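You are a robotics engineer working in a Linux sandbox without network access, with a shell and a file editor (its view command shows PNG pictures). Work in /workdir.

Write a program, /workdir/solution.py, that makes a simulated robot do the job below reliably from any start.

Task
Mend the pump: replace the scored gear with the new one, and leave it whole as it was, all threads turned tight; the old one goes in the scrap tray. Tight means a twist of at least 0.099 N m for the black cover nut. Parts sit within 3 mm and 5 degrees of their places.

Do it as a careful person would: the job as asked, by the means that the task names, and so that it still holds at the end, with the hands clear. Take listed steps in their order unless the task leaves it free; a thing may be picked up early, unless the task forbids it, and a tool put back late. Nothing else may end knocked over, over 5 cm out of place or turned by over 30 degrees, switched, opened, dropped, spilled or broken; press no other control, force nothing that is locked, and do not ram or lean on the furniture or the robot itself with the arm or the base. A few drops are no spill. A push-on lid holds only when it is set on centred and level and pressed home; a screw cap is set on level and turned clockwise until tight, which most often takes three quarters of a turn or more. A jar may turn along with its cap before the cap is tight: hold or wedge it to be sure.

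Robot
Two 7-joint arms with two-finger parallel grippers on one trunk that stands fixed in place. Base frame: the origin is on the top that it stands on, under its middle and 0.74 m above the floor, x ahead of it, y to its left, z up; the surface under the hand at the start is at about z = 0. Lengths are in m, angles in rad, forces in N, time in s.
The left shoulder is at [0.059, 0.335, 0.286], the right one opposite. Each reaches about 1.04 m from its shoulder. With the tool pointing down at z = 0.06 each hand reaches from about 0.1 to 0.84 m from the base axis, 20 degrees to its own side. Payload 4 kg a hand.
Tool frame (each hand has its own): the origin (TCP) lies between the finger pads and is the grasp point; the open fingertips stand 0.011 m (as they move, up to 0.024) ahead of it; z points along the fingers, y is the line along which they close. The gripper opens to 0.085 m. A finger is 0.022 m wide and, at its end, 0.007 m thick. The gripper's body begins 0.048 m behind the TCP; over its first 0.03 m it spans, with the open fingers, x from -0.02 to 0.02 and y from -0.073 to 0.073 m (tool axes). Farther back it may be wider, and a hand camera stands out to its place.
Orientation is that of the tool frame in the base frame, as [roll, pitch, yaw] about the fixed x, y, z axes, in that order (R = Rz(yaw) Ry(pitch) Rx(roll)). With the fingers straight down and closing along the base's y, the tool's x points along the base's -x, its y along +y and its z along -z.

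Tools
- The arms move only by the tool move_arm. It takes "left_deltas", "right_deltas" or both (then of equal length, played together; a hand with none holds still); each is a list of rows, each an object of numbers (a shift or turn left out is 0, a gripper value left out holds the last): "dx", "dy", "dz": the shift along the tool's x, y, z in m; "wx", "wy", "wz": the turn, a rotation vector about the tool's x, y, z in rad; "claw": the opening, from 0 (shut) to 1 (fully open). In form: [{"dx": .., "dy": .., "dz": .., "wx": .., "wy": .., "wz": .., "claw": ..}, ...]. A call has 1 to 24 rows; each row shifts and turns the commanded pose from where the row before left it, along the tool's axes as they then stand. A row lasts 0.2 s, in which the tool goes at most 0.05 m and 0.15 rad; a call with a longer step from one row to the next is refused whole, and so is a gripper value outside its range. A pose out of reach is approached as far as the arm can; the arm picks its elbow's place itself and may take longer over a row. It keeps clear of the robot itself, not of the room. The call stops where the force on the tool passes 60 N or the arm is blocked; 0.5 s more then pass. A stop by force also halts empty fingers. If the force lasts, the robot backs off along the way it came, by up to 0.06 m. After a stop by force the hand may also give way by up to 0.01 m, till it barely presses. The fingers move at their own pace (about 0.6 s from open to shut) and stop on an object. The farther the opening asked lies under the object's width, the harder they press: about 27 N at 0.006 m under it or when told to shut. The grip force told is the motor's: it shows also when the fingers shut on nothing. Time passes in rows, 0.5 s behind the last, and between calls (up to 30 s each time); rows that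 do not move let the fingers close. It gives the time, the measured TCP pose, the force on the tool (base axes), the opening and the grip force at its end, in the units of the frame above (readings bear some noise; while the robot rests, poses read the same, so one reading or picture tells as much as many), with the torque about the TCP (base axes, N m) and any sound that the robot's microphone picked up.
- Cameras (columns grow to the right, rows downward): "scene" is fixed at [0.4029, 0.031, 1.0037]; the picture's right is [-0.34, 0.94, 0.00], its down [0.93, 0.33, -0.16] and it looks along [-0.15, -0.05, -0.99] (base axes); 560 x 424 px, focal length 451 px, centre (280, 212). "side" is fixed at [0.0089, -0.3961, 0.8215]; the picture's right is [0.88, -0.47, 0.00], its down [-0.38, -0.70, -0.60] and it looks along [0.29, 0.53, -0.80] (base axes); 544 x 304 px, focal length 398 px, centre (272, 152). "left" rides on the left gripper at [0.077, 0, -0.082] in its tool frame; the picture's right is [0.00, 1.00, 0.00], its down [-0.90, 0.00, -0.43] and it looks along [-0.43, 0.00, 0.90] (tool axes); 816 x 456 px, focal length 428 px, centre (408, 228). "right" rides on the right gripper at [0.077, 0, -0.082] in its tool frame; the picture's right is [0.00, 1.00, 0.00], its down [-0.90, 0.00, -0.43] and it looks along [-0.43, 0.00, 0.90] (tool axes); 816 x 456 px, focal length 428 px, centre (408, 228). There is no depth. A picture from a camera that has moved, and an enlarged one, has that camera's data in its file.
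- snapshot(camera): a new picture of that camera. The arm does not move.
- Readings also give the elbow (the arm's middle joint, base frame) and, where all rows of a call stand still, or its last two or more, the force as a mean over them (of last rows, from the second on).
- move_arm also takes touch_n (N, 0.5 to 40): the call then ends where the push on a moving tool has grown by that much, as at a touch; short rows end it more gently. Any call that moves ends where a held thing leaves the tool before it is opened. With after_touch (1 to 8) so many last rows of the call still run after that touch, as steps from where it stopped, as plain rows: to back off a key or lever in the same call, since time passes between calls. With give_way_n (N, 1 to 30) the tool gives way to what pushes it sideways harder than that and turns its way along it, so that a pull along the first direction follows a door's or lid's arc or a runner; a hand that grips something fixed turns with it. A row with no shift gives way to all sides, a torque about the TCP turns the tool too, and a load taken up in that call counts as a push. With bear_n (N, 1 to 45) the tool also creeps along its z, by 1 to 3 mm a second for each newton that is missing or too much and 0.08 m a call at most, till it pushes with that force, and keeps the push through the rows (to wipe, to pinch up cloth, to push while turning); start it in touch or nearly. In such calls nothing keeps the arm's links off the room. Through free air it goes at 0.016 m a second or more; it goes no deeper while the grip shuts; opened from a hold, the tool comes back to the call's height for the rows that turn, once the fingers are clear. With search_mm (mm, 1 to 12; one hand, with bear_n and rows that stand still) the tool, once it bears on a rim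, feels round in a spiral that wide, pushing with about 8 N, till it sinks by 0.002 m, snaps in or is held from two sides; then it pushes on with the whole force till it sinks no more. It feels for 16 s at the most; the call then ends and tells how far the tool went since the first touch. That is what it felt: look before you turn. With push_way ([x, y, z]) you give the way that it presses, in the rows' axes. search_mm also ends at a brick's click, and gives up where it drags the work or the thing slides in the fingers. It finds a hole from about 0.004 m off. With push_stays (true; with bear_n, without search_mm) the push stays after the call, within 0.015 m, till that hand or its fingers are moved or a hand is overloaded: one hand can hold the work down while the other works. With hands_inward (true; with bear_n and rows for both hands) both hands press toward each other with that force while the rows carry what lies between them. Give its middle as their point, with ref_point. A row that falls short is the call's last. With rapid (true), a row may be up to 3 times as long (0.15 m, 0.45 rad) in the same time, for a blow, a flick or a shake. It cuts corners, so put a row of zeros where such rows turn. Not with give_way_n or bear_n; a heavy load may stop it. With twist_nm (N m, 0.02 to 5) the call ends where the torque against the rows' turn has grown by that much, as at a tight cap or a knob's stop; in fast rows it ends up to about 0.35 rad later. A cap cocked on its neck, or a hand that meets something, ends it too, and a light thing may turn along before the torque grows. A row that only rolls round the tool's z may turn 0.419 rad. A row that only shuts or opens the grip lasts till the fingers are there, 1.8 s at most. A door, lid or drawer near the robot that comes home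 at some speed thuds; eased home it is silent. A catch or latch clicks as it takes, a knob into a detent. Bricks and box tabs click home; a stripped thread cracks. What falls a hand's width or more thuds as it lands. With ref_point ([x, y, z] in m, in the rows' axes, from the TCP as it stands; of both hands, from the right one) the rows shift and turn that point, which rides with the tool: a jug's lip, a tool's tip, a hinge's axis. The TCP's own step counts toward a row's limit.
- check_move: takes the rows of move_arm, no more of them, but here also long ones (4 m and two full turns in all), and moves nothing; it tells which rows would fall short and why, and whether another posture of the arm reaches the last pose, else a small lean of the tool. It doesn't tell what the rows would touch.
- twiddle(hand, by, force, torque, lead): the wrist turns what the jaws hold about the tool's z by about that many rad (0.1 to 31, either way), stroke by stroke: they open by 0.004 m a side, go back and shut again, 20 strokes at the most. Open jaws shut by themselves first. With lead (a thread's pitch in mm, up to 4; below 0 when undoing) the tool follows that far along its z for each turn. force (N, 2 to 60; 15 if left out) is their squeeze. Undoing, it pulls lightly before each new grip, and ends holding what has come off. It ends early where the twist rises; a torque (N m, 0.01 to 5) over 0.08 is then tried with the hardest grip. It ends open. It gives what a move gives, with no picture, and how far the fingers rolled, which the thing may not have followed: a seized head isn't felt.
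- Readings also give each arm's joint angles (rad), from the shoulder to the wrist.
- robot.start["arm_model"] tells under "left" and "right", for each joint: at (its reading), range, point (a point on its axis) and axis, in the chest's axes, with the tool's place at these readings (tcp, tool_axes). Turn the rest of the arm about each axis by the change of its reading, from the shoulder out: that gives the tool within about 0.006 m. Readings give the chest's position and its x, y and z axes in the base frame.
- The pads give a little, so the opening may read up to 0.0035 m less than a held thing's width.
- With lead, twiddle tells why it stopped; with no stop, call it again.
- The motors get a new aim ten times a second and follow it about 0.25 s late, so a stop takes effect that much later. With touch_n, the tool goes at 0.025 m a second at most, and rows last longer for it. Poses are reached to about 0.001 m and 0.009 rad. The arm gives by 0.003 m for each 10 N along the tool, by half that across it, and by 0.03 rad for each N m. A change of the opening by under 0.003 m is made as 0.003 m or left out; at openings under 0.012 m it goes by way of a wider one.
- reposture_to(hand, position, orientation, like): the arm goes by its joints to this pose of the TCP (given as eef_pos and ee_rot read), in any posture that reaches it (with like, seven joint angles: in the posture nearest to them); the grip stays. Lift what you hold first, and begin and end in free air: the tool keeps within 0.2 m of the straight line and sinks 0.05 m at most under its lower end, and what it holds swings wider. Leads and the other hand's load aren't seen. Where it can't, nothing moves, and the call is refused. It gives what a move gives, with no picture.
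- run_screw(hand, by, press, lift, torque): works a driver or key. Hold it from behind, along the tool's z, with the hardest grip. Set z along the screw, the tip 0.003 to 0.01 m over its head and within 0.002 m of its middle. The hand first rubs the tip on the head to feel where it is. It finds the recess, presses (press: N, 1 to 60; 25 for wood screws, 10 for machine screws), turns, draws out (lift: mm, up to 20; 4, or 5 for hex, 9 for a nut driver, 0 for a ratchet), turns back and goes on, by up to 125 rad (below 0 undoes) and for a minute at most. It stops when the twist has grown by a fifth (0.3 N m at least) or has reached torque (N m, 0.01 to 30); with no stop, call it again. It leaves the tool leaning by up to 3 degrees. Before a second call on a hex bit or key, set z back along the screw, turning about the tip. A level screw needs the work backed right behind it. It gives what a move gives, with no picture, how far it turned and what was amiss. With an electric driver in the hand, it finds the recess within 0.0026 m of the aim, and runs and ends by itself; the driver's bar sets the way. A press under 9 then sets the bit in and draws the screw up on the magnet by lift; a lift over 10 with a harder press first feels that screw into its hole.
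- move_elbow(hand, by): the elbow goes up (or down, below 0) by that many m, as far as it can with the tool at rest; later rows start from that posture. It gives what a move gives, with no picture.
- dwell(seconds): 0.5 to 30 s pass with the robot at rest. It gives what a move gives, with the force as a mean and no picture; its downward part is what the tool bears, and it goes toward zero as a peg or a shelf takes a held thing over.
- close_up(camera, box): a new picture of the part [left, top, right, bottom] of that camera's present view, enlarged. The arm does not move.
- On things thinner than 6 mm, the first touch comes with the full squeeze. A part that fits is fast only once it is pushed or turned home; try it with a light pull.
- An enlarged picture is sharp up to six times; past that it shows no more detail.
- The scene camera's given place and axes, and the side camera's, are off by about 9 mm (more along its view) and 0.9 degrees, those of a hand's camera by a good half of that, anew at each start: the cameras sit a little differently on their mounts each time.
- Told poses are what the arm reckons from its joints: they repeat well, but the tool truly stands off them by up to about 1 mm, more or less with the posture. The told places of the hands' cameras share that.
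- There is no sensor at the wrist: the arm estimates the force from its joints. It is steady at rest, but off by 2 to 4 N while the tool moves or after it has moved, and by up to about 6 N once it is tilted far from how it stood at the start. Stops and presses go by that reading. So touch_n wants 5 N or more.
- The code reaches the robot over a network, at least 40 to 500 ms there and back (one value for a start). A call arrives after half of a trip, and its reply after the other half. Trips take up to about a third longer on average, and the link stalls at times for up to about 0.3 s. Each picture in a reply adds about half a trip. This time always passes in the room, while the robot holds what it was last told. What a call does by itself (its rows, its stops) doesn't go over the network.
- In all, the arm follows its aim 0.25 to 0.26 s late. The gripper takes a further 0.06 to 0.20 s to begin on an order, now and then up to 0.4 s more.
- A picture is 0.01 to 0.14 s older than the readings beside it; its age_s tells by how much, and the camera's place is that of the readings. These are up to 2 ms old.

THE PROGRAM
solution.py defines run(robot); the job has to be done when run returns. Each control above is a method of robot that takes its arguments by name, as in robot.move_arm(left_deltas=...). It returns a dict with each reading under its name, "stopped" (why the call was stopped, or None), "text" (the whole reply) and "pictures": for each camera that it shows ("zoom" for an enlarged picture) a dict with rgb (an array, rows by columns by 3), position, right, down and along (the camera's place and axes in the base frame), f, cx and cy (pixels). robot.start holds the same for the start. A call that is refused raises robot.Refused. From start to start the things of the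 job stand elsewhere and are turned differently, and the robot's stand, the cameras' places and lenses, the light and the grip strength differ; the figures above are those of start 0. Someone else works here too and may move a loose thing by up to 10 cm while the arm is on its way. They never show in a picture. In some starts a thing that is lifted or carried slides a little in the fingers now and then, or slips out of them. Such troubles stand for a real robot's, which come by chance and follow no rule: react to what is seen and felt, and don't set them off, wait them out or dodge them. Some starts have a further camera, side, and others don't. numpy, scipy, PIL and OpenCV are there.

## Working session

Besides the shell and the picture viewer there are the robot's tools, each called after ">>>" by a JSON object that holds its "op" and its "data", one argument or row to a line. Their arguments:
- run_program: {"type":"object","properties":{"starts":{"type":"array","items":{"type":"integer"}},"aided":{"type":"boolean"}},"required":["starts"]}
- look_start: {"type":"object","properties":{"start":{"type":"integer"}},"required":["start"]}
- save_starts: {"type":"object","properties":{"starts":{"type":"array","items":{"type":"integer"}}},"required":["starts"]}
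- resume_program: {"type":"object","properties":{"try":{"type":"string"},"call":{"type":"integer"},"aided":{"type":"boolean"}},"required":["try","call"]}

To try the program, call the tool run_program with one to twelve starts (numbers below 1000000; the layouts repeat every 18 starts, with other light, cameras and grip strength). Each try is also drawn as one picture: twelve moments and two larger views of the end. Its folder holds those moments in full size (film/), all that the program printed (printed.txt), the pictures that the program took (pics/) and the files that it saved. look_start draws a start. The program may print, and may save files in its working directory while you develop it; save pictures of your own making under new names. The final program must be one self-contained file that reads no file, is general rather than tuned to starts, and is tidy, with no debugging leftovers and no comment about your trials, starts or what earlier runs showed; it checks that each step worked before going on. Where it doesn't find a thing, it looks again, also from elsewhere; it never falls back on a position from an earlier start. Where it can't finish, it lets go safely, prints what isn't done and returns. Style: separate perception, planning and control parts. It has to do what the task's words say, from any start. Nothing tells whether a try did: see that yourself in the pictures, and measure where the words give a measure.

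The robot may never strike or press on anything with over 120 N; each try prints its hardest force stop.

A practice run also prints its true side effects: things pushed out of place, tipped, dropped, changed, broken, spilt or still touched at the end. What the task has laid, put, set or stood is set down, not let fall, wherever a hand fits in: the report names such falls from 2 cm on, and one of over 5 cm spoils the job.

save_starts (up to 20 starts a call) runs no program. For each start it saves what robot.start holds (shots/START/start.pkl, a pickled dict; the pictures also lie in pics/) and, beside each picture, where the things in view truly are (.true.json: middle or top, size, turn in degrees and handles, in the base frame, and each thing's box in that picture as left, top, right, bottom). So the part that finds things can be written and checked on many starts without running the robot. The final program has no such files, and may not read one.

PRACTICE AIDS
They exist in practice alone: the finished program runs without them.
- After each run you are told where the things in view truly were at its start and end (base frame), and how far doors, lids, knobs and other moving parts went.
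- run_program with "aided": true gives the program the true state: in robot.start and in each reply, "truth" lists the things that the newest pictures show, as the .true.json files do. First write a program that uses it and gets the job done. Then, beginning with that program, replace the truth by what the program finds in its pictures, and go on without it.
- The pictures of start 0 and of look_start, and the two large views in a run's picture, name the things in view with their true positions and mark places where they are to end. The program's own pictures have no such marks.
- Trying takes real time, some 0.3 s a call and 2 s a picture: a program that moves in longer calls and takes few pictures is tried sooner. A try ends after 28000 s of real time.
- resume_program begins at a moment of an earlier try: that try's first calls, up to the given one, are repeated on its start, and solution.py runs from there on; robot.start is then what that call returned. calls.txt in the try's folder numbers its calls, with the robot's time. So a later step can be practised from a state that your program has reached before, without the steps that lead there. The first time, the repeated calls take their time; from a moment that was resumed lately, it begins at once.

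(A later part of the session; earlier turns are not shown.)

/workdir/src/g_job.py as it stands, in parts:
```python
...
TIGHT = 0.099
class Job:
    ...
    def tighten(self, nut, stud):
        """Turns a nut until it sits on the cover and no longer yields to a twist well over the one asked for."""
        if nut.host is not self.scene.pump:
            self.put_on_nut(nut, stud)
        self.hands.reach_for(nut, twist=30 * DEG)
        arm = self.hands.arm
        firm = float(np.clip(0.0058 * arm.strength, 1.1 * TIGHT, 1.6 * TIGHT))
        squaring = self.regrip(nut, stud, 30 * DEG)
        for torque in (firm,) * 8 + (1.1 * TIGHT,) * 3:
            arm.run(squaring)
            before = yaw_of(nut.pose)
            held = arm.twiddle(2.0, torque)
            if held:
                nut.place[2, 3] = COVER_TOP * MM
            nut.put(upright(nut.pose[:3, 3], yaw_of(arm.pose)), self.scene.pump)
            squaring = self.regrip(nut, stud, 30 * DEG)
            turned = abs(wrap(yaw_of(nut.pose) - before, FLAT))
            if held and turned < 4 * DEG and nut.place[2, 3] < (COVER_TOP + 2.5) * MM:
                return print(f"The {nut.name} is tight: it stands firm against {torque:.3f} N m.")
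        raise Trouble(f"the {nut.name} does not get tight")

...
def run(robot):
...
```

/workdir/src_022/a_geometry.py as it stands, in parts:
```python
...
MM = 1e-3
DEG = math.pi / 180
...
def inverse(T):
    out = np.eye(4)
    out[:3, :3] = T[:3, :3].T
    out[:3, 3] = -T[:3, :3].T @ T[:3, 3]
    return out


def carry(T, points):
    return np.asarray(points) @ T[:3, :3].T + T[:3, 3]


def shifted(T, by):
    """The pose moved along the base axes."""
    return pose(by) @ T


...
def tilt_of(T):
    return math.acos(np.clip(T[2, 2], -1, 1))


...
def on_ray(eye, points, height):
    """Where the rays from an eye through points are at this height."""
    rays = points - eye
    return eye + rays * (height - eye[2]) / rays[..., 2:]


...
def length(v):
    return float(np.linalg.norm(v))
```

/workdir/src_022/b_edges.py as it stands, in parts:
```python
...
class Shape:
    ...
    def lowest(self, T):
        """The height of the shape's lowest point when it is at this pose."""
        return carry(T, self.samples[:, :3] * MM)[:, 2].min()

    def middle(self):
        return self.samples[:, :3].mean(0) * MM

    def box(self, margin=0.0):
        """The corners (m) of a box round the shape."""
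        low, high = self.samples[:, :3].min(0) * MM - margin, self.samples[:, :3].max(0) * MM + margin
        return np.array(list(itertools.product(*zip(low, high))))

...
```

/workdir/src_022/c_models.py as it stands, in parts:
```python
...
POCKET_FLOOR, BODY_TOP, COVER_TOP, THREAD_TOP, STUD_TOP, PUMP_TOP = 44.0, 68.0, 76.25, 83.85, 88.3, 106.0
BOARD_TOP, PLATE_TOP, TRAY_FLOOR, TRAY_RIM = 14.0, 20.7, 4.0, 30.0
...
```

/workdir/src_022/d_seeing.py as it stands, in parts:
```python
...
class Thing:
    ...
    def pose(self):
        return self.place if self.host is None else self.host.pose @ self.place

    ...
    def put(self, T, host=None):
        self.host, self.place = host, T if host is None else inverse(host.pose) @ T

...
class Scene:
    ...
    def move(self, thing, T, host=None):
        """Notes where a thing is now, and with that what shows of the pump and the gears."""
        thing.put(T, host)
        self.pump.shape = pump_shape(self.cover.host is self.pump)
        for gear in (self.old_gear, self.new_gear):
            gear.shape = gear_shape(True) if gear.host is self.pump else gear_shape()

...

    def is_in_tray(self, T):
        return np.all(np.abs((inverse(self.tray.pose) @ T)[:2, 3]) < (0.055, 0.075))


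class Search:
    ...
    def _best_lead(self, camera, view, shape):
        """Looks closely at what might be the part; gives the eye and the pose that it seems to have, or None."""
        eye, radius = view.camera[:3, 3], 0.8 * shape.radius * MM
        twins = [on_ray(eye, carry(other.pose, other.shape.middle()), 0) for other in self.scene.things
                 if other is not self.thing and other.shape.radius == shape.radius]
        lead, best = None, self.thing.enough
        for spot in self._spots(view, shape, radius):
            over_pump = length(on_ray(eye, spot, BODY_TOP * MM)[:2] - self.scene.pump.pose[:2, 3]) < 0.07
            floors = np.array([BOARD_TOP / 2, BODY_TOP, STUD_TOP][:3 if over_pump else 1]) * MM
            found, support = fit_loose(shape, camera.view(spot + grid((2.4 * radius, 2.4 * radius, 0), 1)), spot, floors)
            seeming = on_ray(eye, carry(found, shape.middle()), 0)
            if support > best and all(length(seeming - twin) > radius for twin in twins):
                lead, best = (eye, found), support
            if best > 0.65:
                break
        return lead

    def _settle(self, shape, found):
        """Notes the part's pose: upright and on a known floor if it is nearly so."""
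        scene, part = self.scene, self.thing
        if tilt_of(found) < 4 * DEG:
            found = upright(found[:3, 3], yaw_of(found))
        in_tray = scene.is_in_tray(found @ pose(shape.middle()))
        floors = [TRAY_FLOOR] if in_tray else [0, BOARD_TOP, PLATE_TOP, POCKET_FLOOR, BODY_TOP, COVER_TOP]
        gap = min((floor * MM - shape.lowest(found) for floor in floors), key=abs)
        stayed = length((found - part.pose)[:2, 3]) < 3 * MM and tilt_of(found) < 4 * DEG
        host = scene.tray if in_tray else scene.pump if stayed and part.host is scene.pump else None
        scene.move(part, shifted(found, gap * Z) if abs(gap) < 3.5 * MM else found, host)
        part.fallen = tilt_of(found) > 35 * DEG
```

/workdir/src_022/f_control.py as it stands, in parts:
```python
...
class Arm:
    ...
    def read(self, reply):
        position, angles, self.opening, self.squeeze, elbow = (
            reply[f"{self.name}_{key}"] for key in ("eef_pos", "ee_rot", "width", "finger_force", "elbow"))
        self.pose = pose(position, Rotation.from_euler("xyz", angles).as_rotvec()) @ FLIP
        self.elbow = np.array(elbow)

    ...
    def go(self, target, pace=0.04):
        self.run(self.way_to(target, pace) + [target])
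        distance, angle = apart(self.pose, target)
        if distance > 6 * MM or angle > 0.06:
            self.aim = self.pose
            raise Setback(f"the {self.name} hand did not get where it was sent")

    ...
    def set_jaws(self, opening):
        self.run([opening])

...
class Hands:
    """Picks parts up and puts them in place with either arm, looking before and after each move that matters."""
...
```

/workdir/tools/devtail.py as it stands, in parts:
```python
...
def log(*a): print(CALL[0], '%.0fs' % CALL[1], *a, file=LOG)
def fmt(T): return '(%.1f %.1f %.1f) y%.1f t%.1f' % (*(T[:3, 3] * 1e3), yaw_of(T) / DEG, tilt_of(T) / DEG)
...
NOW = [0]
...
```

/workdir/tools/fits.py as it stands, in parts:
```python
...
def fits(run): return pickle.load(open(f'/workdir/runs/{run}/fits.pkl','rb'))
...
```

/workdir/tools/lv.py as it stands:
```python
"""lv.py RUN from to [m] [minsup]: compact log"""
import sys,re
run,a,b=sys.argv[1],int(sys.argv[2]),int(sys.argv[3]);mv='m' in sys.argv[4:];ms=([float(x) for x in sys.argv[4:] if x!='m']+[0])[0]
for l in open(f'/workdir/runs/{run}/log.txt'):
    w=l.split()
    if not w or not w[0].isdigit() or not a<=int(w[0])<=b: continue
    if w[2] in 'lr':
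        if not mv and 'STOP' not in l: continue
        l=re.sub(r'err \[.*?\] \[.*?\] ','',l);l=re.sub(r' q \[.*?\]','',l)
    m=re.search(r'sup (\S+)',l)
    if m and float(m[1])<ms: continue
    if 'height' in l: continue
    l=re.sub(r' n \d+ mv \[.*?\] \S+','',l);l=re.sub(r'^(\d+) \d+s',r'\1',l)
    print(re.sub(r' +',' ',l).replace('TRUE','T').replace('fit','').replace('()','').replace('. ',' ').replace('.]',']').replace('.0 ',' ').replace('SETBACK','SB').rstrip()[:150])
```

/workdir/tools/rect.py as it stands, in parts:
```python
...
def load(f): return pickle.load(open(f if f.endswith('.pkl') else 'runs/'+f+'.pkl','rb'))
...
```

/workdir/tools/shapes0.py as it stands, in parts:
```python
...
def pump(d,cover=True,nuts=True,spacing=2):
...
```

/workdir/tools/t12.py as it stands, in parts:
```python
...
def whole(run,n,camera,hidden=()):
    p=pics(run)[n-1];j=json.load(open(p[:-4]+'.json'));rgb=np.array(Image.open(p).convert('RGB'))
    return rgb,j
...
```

>>> {"op": "run_program", "data": {
  "starts": [44,45,46,47,48,49,50,51],
  "aided": true
}}

```text
start 44: the program ran to its end; ended at 1042 s after 547 calls; force stops 0; side effects: none; picture: runs/022_start44/film.png
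truly, at the start (base frame, m): drive gear middle [0.294, 0.031, 0.075], turned -72.0 degrees; new gear middle [0.238, 0.276, 0.037], turned -78.0 degrees; gear cover middle [0.294, 0.056, 0.082], turned -90.0 degrees; black cover nut middle [0.294, 0.103, 0.082], turned -90.0 degrees; black cover nut middle [0.256, 0.009, 0.082], turned -90.0 degrees; black cover nut middle [0.332, 0.009, 0.082], turned -90.0 degrees; scrap tray top [0.305, -0.183, 0.004], turned -54.0 degrees; scrap tray middle [0.305, -0.183, 0.015], turned -54.0 degrees; gear pump leaflet middle [0.599, 0.107, 0.133], turned -90.0 degrees; gear board middle [0.296, 0.245, 0.007], turned -90.0 degrees; gear pump body middle [0.294, 0.052, 0.051], turned -90.0 degrees; blue work t-shirt middle [0.264, -0.423, 0.039], its own corners (two of the hem, then the upper outer ends) [[0.145, -0.367, 0.002], [0.22, -0.399, 0.002], [0.245, -0.489, 0.001], [0.197, -0.295, 0.001]], the middle of its top edge [0.384, -0.445, 0.002], 14% lying open; oil pump board middle [0.294, 0.052, 0.011], turned -90.0 degrees; crane pump handle middle [0.822, -0.14, 0.374], turned to -0.0 degrees (shut 0.0, open 40.0)
truly, at the end (base frame, m): drive gear middle [0.293, 0.03, 0.075], turned -71.0 degrees; new gear middle [0.293, 0.062, 0.067], turned -91.0 degrees; gear cover middle [0.293, 0.054, 0.082], turned -91.0 degrees; black cover nut middle [0.293, 0.102, 0.082], turned 139.0 degrees; black cover nut middle [0.255, 0.008, 0.082], turned 139.0 degrees; black cover nut middle [0.331, 0.008, 0.082], turned 141.0 degrees; scored gear middle [0.305, -0.184, 0.027], turned -89.0 degrees; scrap tray top [0.305, -0.183, 0.004], turned -54.0 degrees; blue work t-shirt middle [0.264, -0.423, 0.039], its own corners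 (two of the hem, then the upper outer ends) [[0.145, -0.367, 0.002], [0.22, -0.399, 0.002], [0.245, -0.489, 0.001], [0.197, -0.295, 0.001]], the middle of its top edge [0.384, -0.445, 0.002], 14% lying open; folded work t-shirt middle [0.516, 0.504, 0.029], turned -89.0 degrees
truly, parts that move: crane pump handle turns from 0 (shut) to 40 (open) degrees: -0 at the start, -0 to -0 on the way, -0 at the end
The first nut is tight: it stands firm against 0.158 N m.
The second nut is tight: it stands firm against 0.158 N m.
The third nut is tight: it stands firm against 0.158 N m.
The pump is mended.

start 45: the program ran to its end; ended at 1054 s after 532 calls; force stops 0; side effects: none; picture: runs/022_start45/film.png
truly, at the start (base frame, m): drive gear middle [0.294, 0.031, 0.075], turned -72.0 degrees; new gear middle [0.201, 0.216, 0.037], turned -170.0 degrees; gear cover middle [0.294, 0.056, 0.082], turned -90.0 degrees; black cover nut middle [0.294, 0.103, 0.082], turned -90.0 degrees; black cover nut middle [0.256, 0.009, 0.082], turned -90.0 degrees; black cover nut middle [0.332, 0.009, 0.082], turned -90.0 degrees; scrap tray top [0.31, -0.158, 0.004], turned -83.0 degrees; gear pump leaflet middle [0.601, 0.11, 0.133], turned -89.0 degrees; gear pump body middle [0.294, 0.052, 0.051], turned -90.0 degrees; gear board middle [0.29, 0.243, 0.007], turned -87.0 degrees; oil pump board middle [0.294, 0.052, 0.011], turned -90.0 degrees; scrap tray middle [0.31, -0.158, 0.015], turned -83.0 degrees; folded work t-shirt middle [0.516, 0.505, 0.029], turned -89.0 degrees; folded work t-shirt middle [0.508, 0.503, 0.009], turned -91.0 degrees
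truly, at the end (base frame, m): drive gear middle [0.294, 0.032, 0.075], turned -72.0 degrees; new gear middle [0.295, 0.064, 0.067], turned -162.0 degrees; gear cover middle [0.295, 0.057, 0.082], turned -90.0 degrees; black cover nut middle [0.295, 0.104, 0.082], turned 142.0 degrees; black cover nut middle [0.256, 0.01, 0.082], turned 141.0 degrees; black cover nut middle [0.332, 0.01, 0.082], turned -98.0 degrees; scored gear middle [0.31, -0.159, 0.027], turned -84.0 degrees; scrap tray top [0.31, -0.158, 0.004], turned -83.0 degrees; blue work t-shirt middle [0.265, -0.423, 0.039], its own corners (two of the hem, then the upper outer ends) [[0.145, -0.367, 0.002], [0.22, -0.399, 0.002], [0.245, -0.489, 0.001], [0.197, -0.295, 0.001]], the middle of its top edge [0.384, -0.445, 0.002], 14% lying open; folded work t-shirt middle [0.516, 0.505, 0.029], turned -89.0 degrees
The first nut is tight: it stands firm against 0.155 N m.
The second nut is tight: it stands firm against 0.155 N m.
The third nut is tight: it stands firm against 0.155 N m.
The pump is mended.

start 46: the program ran to its end; ended at 1168 s after 550 calls; force stops 0; side effects: none; picture: runs/022_start46/film.png
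truly, at the start (base frame, m): drive gear middle [0.294, -0.039, 0.075], turned -72.0 degrees; new gear middle [0.239, 0.145, 0.037], turned -49.0 degrees; gear cover middle [0.294, -0.015, 0.082], turned -90.0 degrees; black cover nut middle [0.294, 0.033, 0.082], turned -90.0 degrees; black cover nut middle [0.256, -0.061, 0.082], turned -90.0 degrees; black cover nut middle [0.332, -0.061, 0.082], turned -90.0 degrees; scrap tray top [0.315, -0.231, 0.004], turned -82.0 degrees; gear pump body middle [0.294, -0.018, 0.051], turned -90.0 degrees; gear pump leaflet middle [0.599, 0.037, 0.133], turned -90.0 degrees; oil pump board middle [0.294, -0.018, 0.011], turned -90.0 degrees; gear board middle [0.29, 0.172, 0.007], turned -85.0 degrees; scrap tray middle [0.315, -0.231, 0.015], turned -82.0 degrees; crane pump handle middle [0.822, -0.211, 0.374], turned to -0.0 degrees (shut 0.0, open 40.0); blue work t-shirt middle [0.264, -0.494, 0.039], its own corners (two of the hem, then the upper outer ends) [[0.145, -0.437, 0.002], [0.22, -0.47, 0.002], [0.245, -0.56, 0.001], [0.197, -0.366, 0.001]], the middle of its top edge [0.384, -0.516, 0.002], 14% lying open
truly, at the end (base frame, m): drive gear middle [0.295, -0.04, 0.075], turned -71.0 degrees; new gear middle [0.295, -0.009, 0.067], turned 126.0 degrees; gear cover middle [0.295, -0.016, 0.082], turned -90.0 degrees; black cover nut middle [0.295, 0.032, 0.082], turned 142.0 degrees; black cover nut middle [0.257, -0.062, 0.082], turned 141.0 degrees; black cover nut middle [0.333, -0.062, 0.082], turned 141.0 degrees; scored gear middle [0.315, -0.231, 0.027], turned -83.0 degrees; scrap tray top [0.315, -0.231, 0.004], turned -82.0 degrees; folded work t-shirt middle [0.516, 0.434, 0.029], turned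 -89.0 degrees; folded work t-shirt middle [0.508, 0.432, 0.009], turned -91.0 degrees; blue work t-shirt middle [0.264, -0.494, 0.039], its own corners (two of the hem, then the upper outer ends) [[0.145, -0.437, 0.002], [0.22, -0.47, 0.002], [0.245, -0.56, 0.001], [0.197, -0.366, 0.001]], the middle of its top edge [0.384, -0.516, 0.002], 14% lying open; crane pump handle middle [0.822, -0.211, 0.374], turned to -0.0 degrees (shut 0.0, open 40.0)
truly, parts that move: crane pump handle turns from 0 (shut) to 40 (open) degrees: -0 at the start, -0 to -0 on the way, -0 at the end
Setback: the cover has left the fingers.
The first nut is tight: it stands firm against 0.158 N m.
The second nut is tight: it stands firm against 0.158 N m.
The third nut is tight: it stands firm against 0.158 N m.
The pump is mended.

start 47: the program ran to its end; ended at 1059 s after 538 calls; force stops 0; side effects: none; picture: runs/022_start47/film.png
truly, at the start (base frame, m): drive gear middle [0.223, -0.11, 0.075], turned -72.0 degrees; new gear middle [0.153, 0.145, 0.037], turned 159.0 degrees; gear cover middle [0.223, -0.085, 0.082], turned -90.0 degrees; black cover nut middle [0.223, -0.038, 0.082], turned -90.0 degrees; black cover nut middle [0.185, -0.132, 0.082], turned -90.0 degrees; black cover nut middle [0.261, -0.132, 0.082], turned -90.0 degrees; scrap tray top [0.279, -0.312, 0.004], turned -56.0 degrees; gear pump leaflet middle [0.528, -0.034, 0.133], turned -90.0 degrees; blue work t-shirt middle [0.194, -0.564, 0.039], its own corners (two of the hem, then the upper outer ends) [[0.075, -0.508, 0.002], [0.15, -0.541, 0.002], [0.175, -0.63, 0.001], [0.126, -0.436, 0.001]], the middle of its top edge [0.313, -0.586, 0.002], 14% lying open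; scrap tray middle [0.279, -0.312, 0.015], turned -56.0 degrees; gear pump body middle [0.223, -0.089, 0.051], turned -90.0 degrees
truly, at the end (base frame, m): drive gear middle [0.224, -0.109, 0.075], turned -72.0 degrees; new gear middle [0.224, -0.077, 0.067], turned 90.0 degrees; gear cover middle [0.225, -0.084, 0.082], turned -90.0 degrees; black cover nut middle [0.224, -0.037, 0.082], turned 143.0 degrees; black cover nut middle [0.187, -0.131, 0.082], turned 143.0 degrees; black cover nut middle [0.263, -0.131, 0.082], turned 144.0 degrees; scored gear middle [0.279, -0.313, 0.027], turned -93.0 degrees; scrap tray top [0.279, -0.312, 0.004], turned -56.0 degrees; folded work t-shirt middle [0.445, 0.363, 0.029], turned -89.0 degrees; folded work t-shirt middle [0.438, 0.361, 0.009], turned -91.0 degrees
The first nut is tight: it stands firm against 0.147 N m.
The second nut is tight: it stands firm against 0.147 N m.
The third nut is tight: it stands firm against 0.147 N m.
The pump is mended.

start 48: the program ran to its end; ended at 1158 s after 545 calls; force stops 0; side effects: none; picture: runs/022_start48/film.png
truly, at the start (base frame, m): drive gear middle [0.294, 0.031, 0.075], turned -72.0 degrees; new gear middle [0.229, 0.235, 0.037], turned -164.0 degrees; gear cover middle [0.294, 0.056, 0.082], turned -90.0 degrees; black cover nut middle [0.294, 0.103, 0.082], turned -90.0 degrees; black cover nut middle [0.256, 0.009, 0.082], turned -90.0 degrees; black cover nut middle [0.332, 0.009, 0.082], turned -90.0 degrees; scrap tray top [0.314, -0.147, 0.004], turned -79.0 degrees; gear pump leaflet middle [0.599, 0.108, 0.133], turned -90.0 degrees; gear pump body middle [0.294, 0.052, 0.051], turned -90.0 degrees; gear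 board middle [0.296, 0.245, 0.007], turned -90.0 degrees; oil pump board middle [0.294, 0.052, 0.011], turned -90.0 degrees; scrap tray middle [0.314, -0.147, 0.015], turned -79.0 degrees; crane pump handle middle [0.822, -0.14, 0.374], turned to -0.0 degrees (shut 0.0, open 40.0); blue work t-shirt middle [0.265, -0.423, 0.039], its own corners (two of the hem, then the upper outer ends) [[0.145, -0.367, 0.002], [0.22, -0.399, 0.002], [0.245, -0.489, 0.001], [0.197, -0.295, 0.001]], the middle of its top edge [0.384, -0.445, 0.002], 14% lying open
truly, at the end (base frame, m): drive gear middle [0.294, 0.032, 0.075], turned -72.0 degrees; new gear middle [0.293, 0.064, 0.067], turned -162.0 degrees; gear cover middle [0.294, 0.057, 0.082], turned -90.0 degrees; black cover nut middle [0.294, 0.104, 0.082], turned 140.0 degrees; black cover nut middle [0.256, 0.01, 0.082], turned 141.0 degrees; black cover nut middle [0.332, 0.01, 0.082], turned 140.0 degrees; scored gear middle [0.315, -0.147, 0.027], turned -79.0 degrees; scrap tray top [0.314, -0.147, 0.004], turned -79.0 degrees; blue work t-shirt middle [0.265, -0.423, 0.039], its own corners (two of the hem, then the upper outer ends) [[0.145, -0.367, 0.002], [0.22, -0.399, 0.002], [0.245, -0.489, 0.001], [0.197, -0.295, 0.001]], the middle of its top edge [0.384, -0.445, 0.002], 14% lying open; folded work t-shirt middle [0.516, 0.505, 0.029], turned -89.0 degrees
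truly, parts that move: crane pump handle turns from 0 (shut) to 40 (open) degrees: -0 at the start, -0 to -0 on the way, -0 at the end
The first nut is tight: it stands firm against 0.157 N m.
The second nut is tight: it stands firm against 0.157 N m.
The third nut is tight: it stands firm against 0.157 N m.
The pump is mended.

start 49: the program ran to its end; ended at 1112 s after 549 calls; force stops 0; side effects: none; picture: runs/022_start49/film.png
truly, at the start (base frame, m): drive gear middle [0.294, -0.039, 0.075], turned -72.0 degrees; new gear middle [0.228, 0.188, 0.037], turned -125.0 degrees; gear cover middle [0.294, -0.015, 0.082], turned -90.0 degrees; black cover nut middle [0.294, 0.033, 0.082], turned -90.0 degrees; black cover nut middle [0.256, -0.061, 0.082], turned -90.0 degrees; black cover nut middle [0.332, -0.061, 0.082], turned -90.0 degrees; scrap tray top [0.3, -0.22, 0.004], turned -102.0 degrees; gear pump leaflet middle [0.599, 0.037, 0.133], turned -90.0 degrees; gear board middle [0.296, 0.175, 0.007], turned -90.0 degrees; gear pump body middle [0.294, -0.018, 0.051], turned -90.0 degrees; blue work t-shirt middle [0.265, -0.494, 0.039], its own corners (two of the hem, then the upper outer ends) [[0.145, -0.437, 0.002], [0.22, -0.47, 0.002], [0.245, -0.56, 0.001], [0.197, -0.366, 0.001]], the middle of its top edge [0.384, -0.515, 0.002], 14% lying open; oil pump board middle [0.294, -0.018, 0.011], turned -90.0 degrees; crane pump handle middle [0.822, -0.21, 0.374], turned to -0.0 degrees (shut 0.0, open 40.0); scrap tray middle [0.3, -0.22, 0.015], turned -102.0 degrees; folded work t-shirt middle [0.516, 0.434, 0.029], turned -89.0 degrees; folded work t-shirt middle [0.508, 0.432, 0.009], turned -91.0 degrees
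truly, at the end (base frame, m): drive gear middle [0.293, -0.038, 0.075], turned -72.0 degrees; new gear middle [0.293, -0.006, 0.067], turned -127.0 degrees; gear cover middle [0.293, -0.013, 0.082], turned -90.0 degrees; black cover nut middle [0.293, 0.034, 0.082], turned 138.0 degrees; black cover nut middle [0.255, -0.06, 0.082], turned 137.0 degrees; black cover nut middle [0.331, -0.06, 0.082], turned 139.0 degrees; scored gear middle [0.301, -0.22, 0.027], turned -102.0 degrees; scrap tray top [0.3, -0.22, 0.004], turned -102.0 degrees; folded work t-shirt middle [0.516, 0.434, 0.029], turned -89.0 degrees; folded work t-shirt middle [0.508, 0.432, 0.009], turned -91.0 degrees; blue work t-shirt middle [0.265, -0.494, 0.039], its own corners (two of the hem, then the upper outer ends) [[0.145, -0.437, 0.002], [0.22, -0.47, 0.002], [0.245, -0.56, 0.001], [0.197, -0.366, 0.001]], the middle of its top edge [0.384, -0.515, 0.002], 14% lying open; crane pump handle middle [0.822, -0.21, 0.374], turned to -0.0 degrees (shut 0.0, open 40.0)
truly, parts that move: crane pump handle turns from 0 (shut) to 40 (open) degrees: -0 at the start, -0 to -0 on the way, -0 at the end
The first nut is tight: it stands firm against 0.158 N m.
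The second nut is tight: it stands firm against 0.158 N m.
The third nut is tight: it stands firm against 0.158 N m.
The pump is mended.

start 50: the program ran to its end; ended at 1053 s after 547 calls; force stops 0; side effects: none; picture: runs/022_start50/film.png
truly, at the start (base frame, m): drive gear middle [0.294, 0.031, 0.075], turned -72.0 degrees; new gear middle [0.227, 0.245, 0.037], turned -129.0 degrees; gear cover middle [0.294, 0.056, 0.082], turned -90.0 degrees; black cover nut middle [0.294, 0.103, 0.082], turned -90.0 degrees; black cover nut middle [0.256, 0.009, 0.082], turned -90.0 degrees; black cover nut middle [0.332, 0.009, 0.082], turned -90.0 degrees; scrap tray top [0.344, -0.15, 0.004], turned -76.0 degrees; scrap tray middle [0.344, -0.15, 0.015], turned -76.0 degrees; gear pump leaflet middle [0.599, 0.107, 0.133], turned -90.0 degrees; gear pump body middle [0.294, 0.052, 0.051], turned -90.0 degrees; gear board middle [0.296, 0.245, 0.007], turned -90.0 degrees; oil pump board middle [0.294, 0.052, 0.011], turned -90.0 degrees; crane pump handle middle [0.822, -0.14, 0.374], turned to -0.0 degrees (shut 0.0, open 40.0); blue work t-shirt middle [0.264, -0.423, 0.039], its own corners (two of the hem, then the upper outer ends) [[0.145, -0.367, 0.002], [0.22, -0.399, 0.002], [0.245, -0.489, 0.001], [0.197, -0.295, 0.001]], the middle of its top edge [0.384, -0.445, 0.002], 14% lying open
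truly, at the end (base frame, m): drive gear middle [0.294, 0.033, 0.075], turned -72.0 degrees; new gear middle [0.294, 0.065, 0.067], turned -126.0 degrees; gear cover middle [0.294, 0.058, 0.082], turned -89.0 degrees; black cover nut middle [0.294, 0.105, 0.082], turned 141.0 degrees; black cover nut middle [0.256, 0.011, 0.082], turned 141.0 degrees; black cover nut middle [0.332, 0.011, 0.082], turned 16.0 degrees; scored gear middle [0.345, -0.15, 0.027], turned -76.0 degrees; scrap tray top [0.344, -0.15, 0.004], turned -76.0 degrees; blue work t-shirt middle [0.264, -0.423, 0.039], its own corners (two of the hem, then the upper outer ends) [[0.145, -0.367, 0.002], [0.22, -0.399, 0.002], [0.245, -0.489, 0.001], [0.197, -0.295, 0.001]], the middle of its top edge [0.384, -0.445, 0.002], 14% lying open; folded work t-shirt middle [0.516, 0.504, 0.029], turned -89.0 degrees
truly, parts that move: crane pump handle turns from 0 (shut) to 40 (open) degrees: -0 at the start, -0 to -0 on the way, -0 at the end
The first nut is tight: it stands firm against 0.158 N m.
The second nut is tight: it stands firm against 0.158 N m.
The third nut is tight: it stands firm against 0.158 N m.
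The pump is mended.

start 51: the program ran to its end; ended at 1148 s after 551 calls; force stops 0; side effects: none; picture: runs/022_start51/film.png
truly, at the start (base frame, m): drive gear middle [0.223, -0.11, 0.075], turned -72.0 degrees; new gear middle [0.127, 0.112, 0.037], turned -21.0 degrees; gear cover middle [0.223, -0.085, 0.082], turned -90.0 degrees; black cover nut middle [0.223, -0.038, 0.082], turned -90.0 degrees; black cover nut middle [0.185, -0.132, 0.082], turned -90.0 degrees; black cover nut middle [0.261, -0.132, 0.082], turned -90.0 degrees; scrap tray top [0.248, -0.276, 0.004], turned -82.0 degrees; gear pump leaflet middle [0.528, -0.034, 0.133], turned -90.0 degrees; blue work t-shirt middle [0.194, -0.564, 0.039], its own corners (two of the hem, then the upper outer ends) [[0.075, -0.508, 0.002], [0.15, -0.541, 0.002], [0.175, -0.63, 0.001], [0.126, -0.436, 0.001]], the middle of its top edge [0.313, -0.586, 0.002], 14% lying open; crane pump handle middle [0.751, -0.281, 0.374], turned to -0.0 degrees (shut 0.0, open 40.0); gear pump body middle [0.223, -0.089, 0.051], turned -90.0 degrees; oil pump board middle [0.223, -0.089, 0.011], turned -90.0 degrees; scrap tray middle [0.248, -0.276, 0.015], turned -82.0 degrees; gear board middle [0.226, 0.104, 0.007], turned -90.0 degrees
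truly, at the end (base frame, m): drive gear middle [0.223, -0.109, 0.075], turned -72.0 degrees; new gear middle [0.223, -0.077, 0.067], turned -18.0 degrees; gear cover middle [0.223, -0.085, 0.082], turned -89.0 degrees; black cover nut middle [0.223, -0.038, 0.082], turned -156.0 degrees; black cover nut middle [0.185, -0.131, 0.082], turned -96.0 degrees; black cover nut middle [0.261, -0.132, 0.082], turned 145.0 degrees; scored gear middle [0.248, -0.277, 0.027], turned -82.0 degrees; scrap tray top [0.248, -0.276, 0.004], turned -82.0 degrees; crane pump handle middle [0.751, -0.281, 0.374], turned to -0.0 degrees (shut 0.0, open 40.0); folded work t-shirt middle [0.445, 0.363, 0.029], turned -89.0 degrees; folded work t-shirt middle [0.438, 0.361, 0.009], turned -91.0 degrees
truly, parts that move: crane pump handle turns from 0 (shut) to 40 (open) degrees: -0 at the start, -0 to -0 on the way, -0 at the end
Setback: the new gear is not where it was.
The first nut is tight: it stands firm against 0.122 N m.
The second nut is tight: it stands firm against 0.122 N m.
The third nut is tight: it stands firm against 0.122 N m.
The pump is mended.
```

```bash
cd /workdir && rm -rf src_022 && cp -r src src_022; grep -n "STEP" runs/022_start51/log.txt | tail -8; a=$(grep "STEP 11" runs/022_start51/log.txt | cut -d' ' -f1); python tools/lv.py 022_start51 $a $((a+20)) m | grep -v pump | cut -c1-140
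```

```text
346:294 594s STEP 7 putting the cover back
369:316 621s STEP 8 putting the first nut back
441:369 748s STEP 9 putting the second nut back
515:424 876s STEP 10 putting the third nut back
592:482 1007s STEP 11 tightening the first nut
617:500 1048s STEP 12 tightening the second nut
642:518 1088s STEP 13 tightening the third nut
667:536 1126s STEP 14 checking the work
482 #144 nut (261.2 -130.8 77.2) y-114 t0 sup 0.81 T [ 261 -131 82] 156 0
482 STEP 11 tightening the first nut
483 r move 2 (261.6 -130.6 146.6) y-174.8 t0.1 w 19.9 ff 0 F [ 1 -1 -1]
484 r move 1 (261.3 -130.4 146.4) y-174.8 t0.2 w 19.9 ff 0 F [ 1 -1 -1]
485 r move 16 (223.1 -36.5 146.9) y65.6 t0.1 w 19.9 ff 0 F [ 2 -2 0]
487 #146 nut (223.4 -36.5 77.0) y-54.2 t0 sup 0.70 T [223 -37 82] -144 0
488 r move 3 (223.8 -37.1 118.6) y65.7 t0.2 w 19.9 ff 0 F [ 1 -1 0]
489 #147 nut (223.5 -36.7 77.0) y-54.2 t0 sup 0.78 T [223 -37 82] -144 0
490 r move 3 tou 8 (223.9 -36.7 103.8) y65.7 t0.2 w 19.9 ff 0 F [ 1 -1 2]
491 r move 3 (223.9 -36.7 103.9) y65.7 t0.3 w 19.9 ff 0 F [ 1 -1 2]
492 #148 nut (223.5 -36.8 76.9) y-54 t0 sup 0.85 T [223 -37 82] -144 0
493 r move 1 (222.7 -36.9 104.3) y66.2 t0.1 w 19.9 ff 0 F [ 1 -1 2]
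494 r twid 0 tor 0.122 (223.3 -36.7 104.1) y55.7 t0.2 w 21.7 ff 0 F [0 0 0] STOP the twist at the wrist rose to the torque asked for ['finge
495 r move 7 (223.3 -36.4 104.2) y115.8 t0.2 w 21.7 ff 0 F [ 1 -1 1]
496 #149 nut (223.4 -36.9 76.9) y55.4 t0 sup 0.92 T [223 -37 82] -155 0
497 r move 1 (223.1 -36.8 103.1) y115.3 t0.1 w 21.7 ff 0 F [ 1 -1 1]
498 r twid 0 tor 0.122 (223.5 -36.8 103.5) y112.9 t0.2 w 21.7 ff 0 F [ 1 -1 0] STOP the twist at the wrist rose to the torque asked for ['fi
499 r move 3 (223.5 -36.7 103.4) y112.9 t0.2 w 21.7 ff 0 F [ 0 -1 0]
500 #150 nut (223.5 -36.7 76.7) y113.9 t0 sup 0.94 T [223 -37 82] -156 0
500 STEP 12 tightening the second nut
501 r move 2 (223 -37.1 146.5) y112.9 t0.2 w 21.7 ff 0 F [ 2 -1 -1]
502 r move 1 (223 -37.1 146.3) y112.9 t0.2 w 21.7 ff 0 F [ 2 -1 -1]
```

```bash
cd /workdir && for s in 44 45 50 51; do echo start $s; awk '/STEP (8|9|10|11|12|13) /{printf "\n%s:", $4} /STEP 14/{exit} /STEP 8/{on=1} on&&/nut\(\)/&&/TRUE/{n=split($0,a,"]"); split(a[n],b," "); printf " %d", b[1]}' runs/022_start$s/log.txt | sed -n '/^8:/,$p' | sed 's/^\([0-9]*:\)/\1/' | cut -c1-150; echo; done
```

```text
start 44
8: 31 31 150 151 -90 30 150 -90 30 150 -91 29 155
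9: 30 30 150 150 -90 30 149 -91 29 149 -91 28 154
10: 30 30 150 150 -90 30 150 -90 30 150 -90 30 155
11: 155 155 155 143 139 139
12: 154 154 154 144 140 139
13: 155 155 155 144 141

start 45
8: 30 30 150 151 -90 30 150 -89 31 151 -89 31 156
9: 30 30 151 150 -90 30 149 -91 29 148 -92 28 154
10: -90 -90 -90 -90 30 149 -91 29 149 -90 30 149 -85
11: 156 156 156 143 142
12: 154 154 154 143 141
13: -85 -85 -85 -98 -98

start 50
8: 30 30 150 150 -89 31 151 -89 31 151 -89 31 158
9: 30 30 150 151 -89 30 151 -90 29 148 -92 26 154
10: 30 30 30 30 150 -89 30 149 -91 30 149 -91 34
11: 158 158 158 144 141
12: 154 154 154 144 141
13: 34 34 34 24 20 16 16

start 51
8: 30 30 -150 -150 -31 89 -151 -31 89 -150 -31 89 -144
9: -90 -90 -90 -90 30 153 -86 35 154 -86 34 154 -81
10: 30 30 150 150 -90 30 150 -90 30 150 -91 30 156
11: -144 -144 -144 -155 -156
12: -81 -81 -81 -95 -96
13: 156 156 156 146 145
```

```bash
cd /workdir && for r in 022_start46 019_start30; do for a in $(grep "SETBACK.*left the" runs/$r/log.txt | cut -d' ' -f1); do python tools/lv.py $r $((a-1)) $a m | grep -v STEP | cut -c1-170; done; done; a=$(grep "SETBACK" runs/022_start51/log.txt | cut -d' ' -f1); python tools/lv.py 022_start51 $((a-4)) $((a+16)) | cut -c1-110; for s in 44 45 46 47 48 49 50 51; do python - <<E
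import pickle,collections,numpy as np
F=pickle.load(open('runs/022_start$s/fits.pkl','rb'));d=collections.defaultdict(list)
for f in F:
    if f['spread'][2]==0.01 or (f['spans'][2]>0 and not f['load']): continue
    d[f['key'][:4]+('H' if f['spans'][2]>0 else '')].append(f['s'])
print($s,' '.join('%s %.2f'%(k,min(v)) for k,v in sorted(d.items())))
E
done
```

```text
220 l move 2 (294 -23.4 103.5) y-89.4 t0.4 w 26 ff 41 F [-2 -3 -1]
221 l move 8 tou 25 (294.9 -23.2 143.5) y-89.4 t0.3 w 16.4 ff 2 F [-1 0 -1]
221 SB the cover has left the fingers
322 l move 2 (294.6 48 103.4) y-89.9 t0.1 w 26 ff 24 F [ 1 0 -1]
323 l move 9 tou 25 (294.8 47.9 142.9) y-89.9 t0.1 w 0 ff 18 F [ 1 1 -2] STOP stopped in row 9 (left hand): the held thing left the tool; the commande
323 SB the cover has left the fingers
403 r move 2 (433.9 30.4 34.5) y90.2 t0.3 w 26 ff 24 F [1 1 1]
404 r move 5 (434.1 30.2 149.3) y90.2 t0.2 w 0 ff 19 F [-1 0 0] STOP stopped in row 5 (right hand): the held thing left the tool; the commanded pose i
404 SB the cover has left the fingers
258 #80 gear (126.6 115.3 20.7) y14.1 t0 sup 0.43 T [127 112 37] -21 0
258 SB the new gear is not where it was
262 loose#82 gear (224.3 -110.2 45.2) y36 t0.1 sup 0.62 T [ 224 -111 75] -72 0
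263 loose#83 gear (126.8 112.5 15.5) y15.1 t0.1 sup 0.86 T [127 112 37] -21 0
266 #85 gear (127.1 112.1 15.4) y15.2 t0.1 sup 0.87 T [127 112 37] -21 0
268 STEP 6 ting the new gear
271 #87 gear (126.4 113 14.0) y15.2 t0 sup 0.90 T [127 112 37] -21 0
273 #88 gear (126.4 113.1 14.0) y15.2 t0 sup 0.86 T [127 112 37] -21 0
44 cove 0.79 coveH 0.83 gear 0.81 gearH 0.84 nut_ 0.55 nut_H 0.58 pump 0.71 tray 0.76
45 cove 0.81 coveH 0.87 gear 0.82 gearH 0.79 nut_ 0.51 nut_H 0.52 pump 0.73 tray 0.63
46 cove 0.83 coveH 0.89 gear 0.76 gearH 0.83 nut_ 0.51 nut_H 0.58 pump 0.73 tray 0.66
47 cove 0.80 coveH 0.88 gear 0.77 gearH 0.83 nut_ 0.53 nut_H 0.49 pump 0.74 tray 0.95
48 cove 0.73 coveH 0.79 gear 0.74 gearH 0.76 nut_ 0.54 nut_H 0.51 pump 0.70 tray 0.86
49 cove 0.67 coveH 0.89 gear 0.59 gearH 0.85 nut_ 0.53 nut_H 0.46 pump 0.87 tray 0.93
50 cove 0.68 coveH 0.74 gear 0.71 gearH 0.74 nut_ 0.55 nut_H 0.53 pump 0.77 tray 0.73
51 cove 0.83 coveH 0.84 gear 0.43 gearH 0.86 nut_ 0.54 nut_H 0.59 pump 0.82 tray 0.83
```

```bash
cd /workdir && grep "fit#1[2-5] " runs/022_start51/log.txt | cut -c1-120; python - <<'E'
def sub(f,a,b):
    s=open(f).read(); assert s.count(a)==1,(f,a,s.count(a)); open(f,'w').write(s.replace(a,b))
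f='src/d_seeing.py'
sub(f,'''        in_tray = scene.is_in_tray(found @ pose(shape.middle()))
        floors = [TRAY_FLOOR] if in_tray else [0, BOARD_TOP, PLATE_TOP, POCKET_FLOOR, BODY_TOP, COVER_TOP]
        gap = min((floor * MM - shape.lowest(found) for floor in floors), key=abs)
        stayed = length((found - part.pose)[:2, 3]) < 3 * MM and tilt_of(found) < 4 * DEG
        host = scene.tray if in_tray else scene.pump if stayed and part.host is scene.pump else None
        scene.move(part, shifted(found, gap * Z) if abs(gap) < 3.5 * MM else found, host)
''','''        under = scene.under(carry(found, shape.middle()))
        floors = {None: (0, BOARD_TOP), scene.tray: (TRAY_FLOOR,),
                  scene.pump: (PLATE_TOP, POCKET_FLOOR, BODY_TOP, COVER_TOP)}[under]
        gap = min((floor * MM - shape.lowest(found) for floor in floors), key=abs)
        stayed = length((found - part.pose)[:2, 3]) < 3 * MM and tilt_of(found) < 4 * DEG
        host = under if under is scene.tray or (stayed and under is part.host) else None
        scene.move(part, shifted(found, gap * Z) if abs(gap) < 5 * MM else found, host)
''')
sub(f,'''    def is_in_tray(self, T):
        return np.all(np.abs((inverse(self.tray.pose) @ T)[:2, 3]) < (0.055, 0.075))
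''','''    def under(self, point):
        """The tray or the pump if a point is over it, else None."""
        for host in (self.tray, self.pump):
            if np.all(np.abs(carry(inverse(host.pose), point)[:2]) < host.shape.box()[:, :2].max(0)):
                return host
        return None
''')
sub(f,'''            over_pump = length(on_ray(eye, spot, BODY_TOP * MM)[:2] - self.scene.pump.pose[:2, 3]) < 0.07
''','''            over_pump = self.scene.under(on_ray(eye, spot, BODY_TOP * MM)) is self.scene.pump
''')
sub('src/g_job.py','np.clip(0.0058 * arm.strength, 1.1 * TIGHT, 1.6 * TIGHT)','np.clip(0.0064 * arm.strength, 1.2 * TIGHT, 1.6 * TIGHT)')
E
cat > tools/x_fault.py <<'E'

DONE = set(); RNG = [None]
def once(key):
    if RNG[0] is None: RNG[0] = np.random.default_rng(int(JOB[0].hands.arms[0].camera.whole.f * 1000))
    if key in DONE: return False
    DONE.add(key); return True
def release(h, T):
    a = h.arm; a.go(T, pace=0.01); log('DROP', a.load.name, fmt(a.load.pose))
    a.run([a.opening + 0.012, a.aim, a.aim]); a.go(shifted(a.aim, 0.045 * Z)); a.set_jaws(0.0)
def jiggle(s): return np.r_[RNG[0].normal(0, s, 2), 0]
def misplace(t, d=0.07):
    k = RNG[0].uniform(0, 6.3); t.put(shifted(t.pose, (d * math.cos(k), d * math.sin(k), 0)) @ pose(turn=0.3 * Z), t.host); log('MISPLACE', t.name)
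_pick = Hands.pick_up
def pick_up(self, part, seat):
    k = NOW[0]; sc = self.scene
    if k == 7 and once('7a'): misplace(sc.cover, 0.05)
    _pick(self, part, seat); a = self.arm
    if k == 4 and once('4'): release(self, shifted(a.aim, jiggle(0.003)))
    if k == 5 and once('5a'): release(self, shifted(a.aim, jiggle(0.002) - 0.025 * Z))
    if k == 5 and not part.fallen and once('5b'): misplace(sc.tray)
    if k == 6 and once('6a'): misplace(sc.pump, 0.03)
    if k == 7 and once('7b'): release(self, shifted(a.aim, 0.07 * Z))
Hands.pick_up = pick_up
_line = Hands.line_up
def line_up(self, mouth):
    if NOW[0] == 6 and once('6b'): release(self, shifted(self.arm.aim, jiggle(0.002)) @ pose(turn=0.25 * Z))
    if NOW[0] == 8 and once('8'): release(self, shifted(self.arm.aim, jiggle(0.002)))
    _line(self, mouth)
Hands.line_up = line_up
E
python tools/build.py dev until=9 extra=tools/x_fault.py
```

```text
28 54s    fit#14 gear() (126.0 111.7 15.2) y15.1 t0.2 sup 0.84 n 487 mv [-0.2 -0.8 -0.2] 0.2 TRUE [127. 112.  37.] -21.0
1951 lines
```

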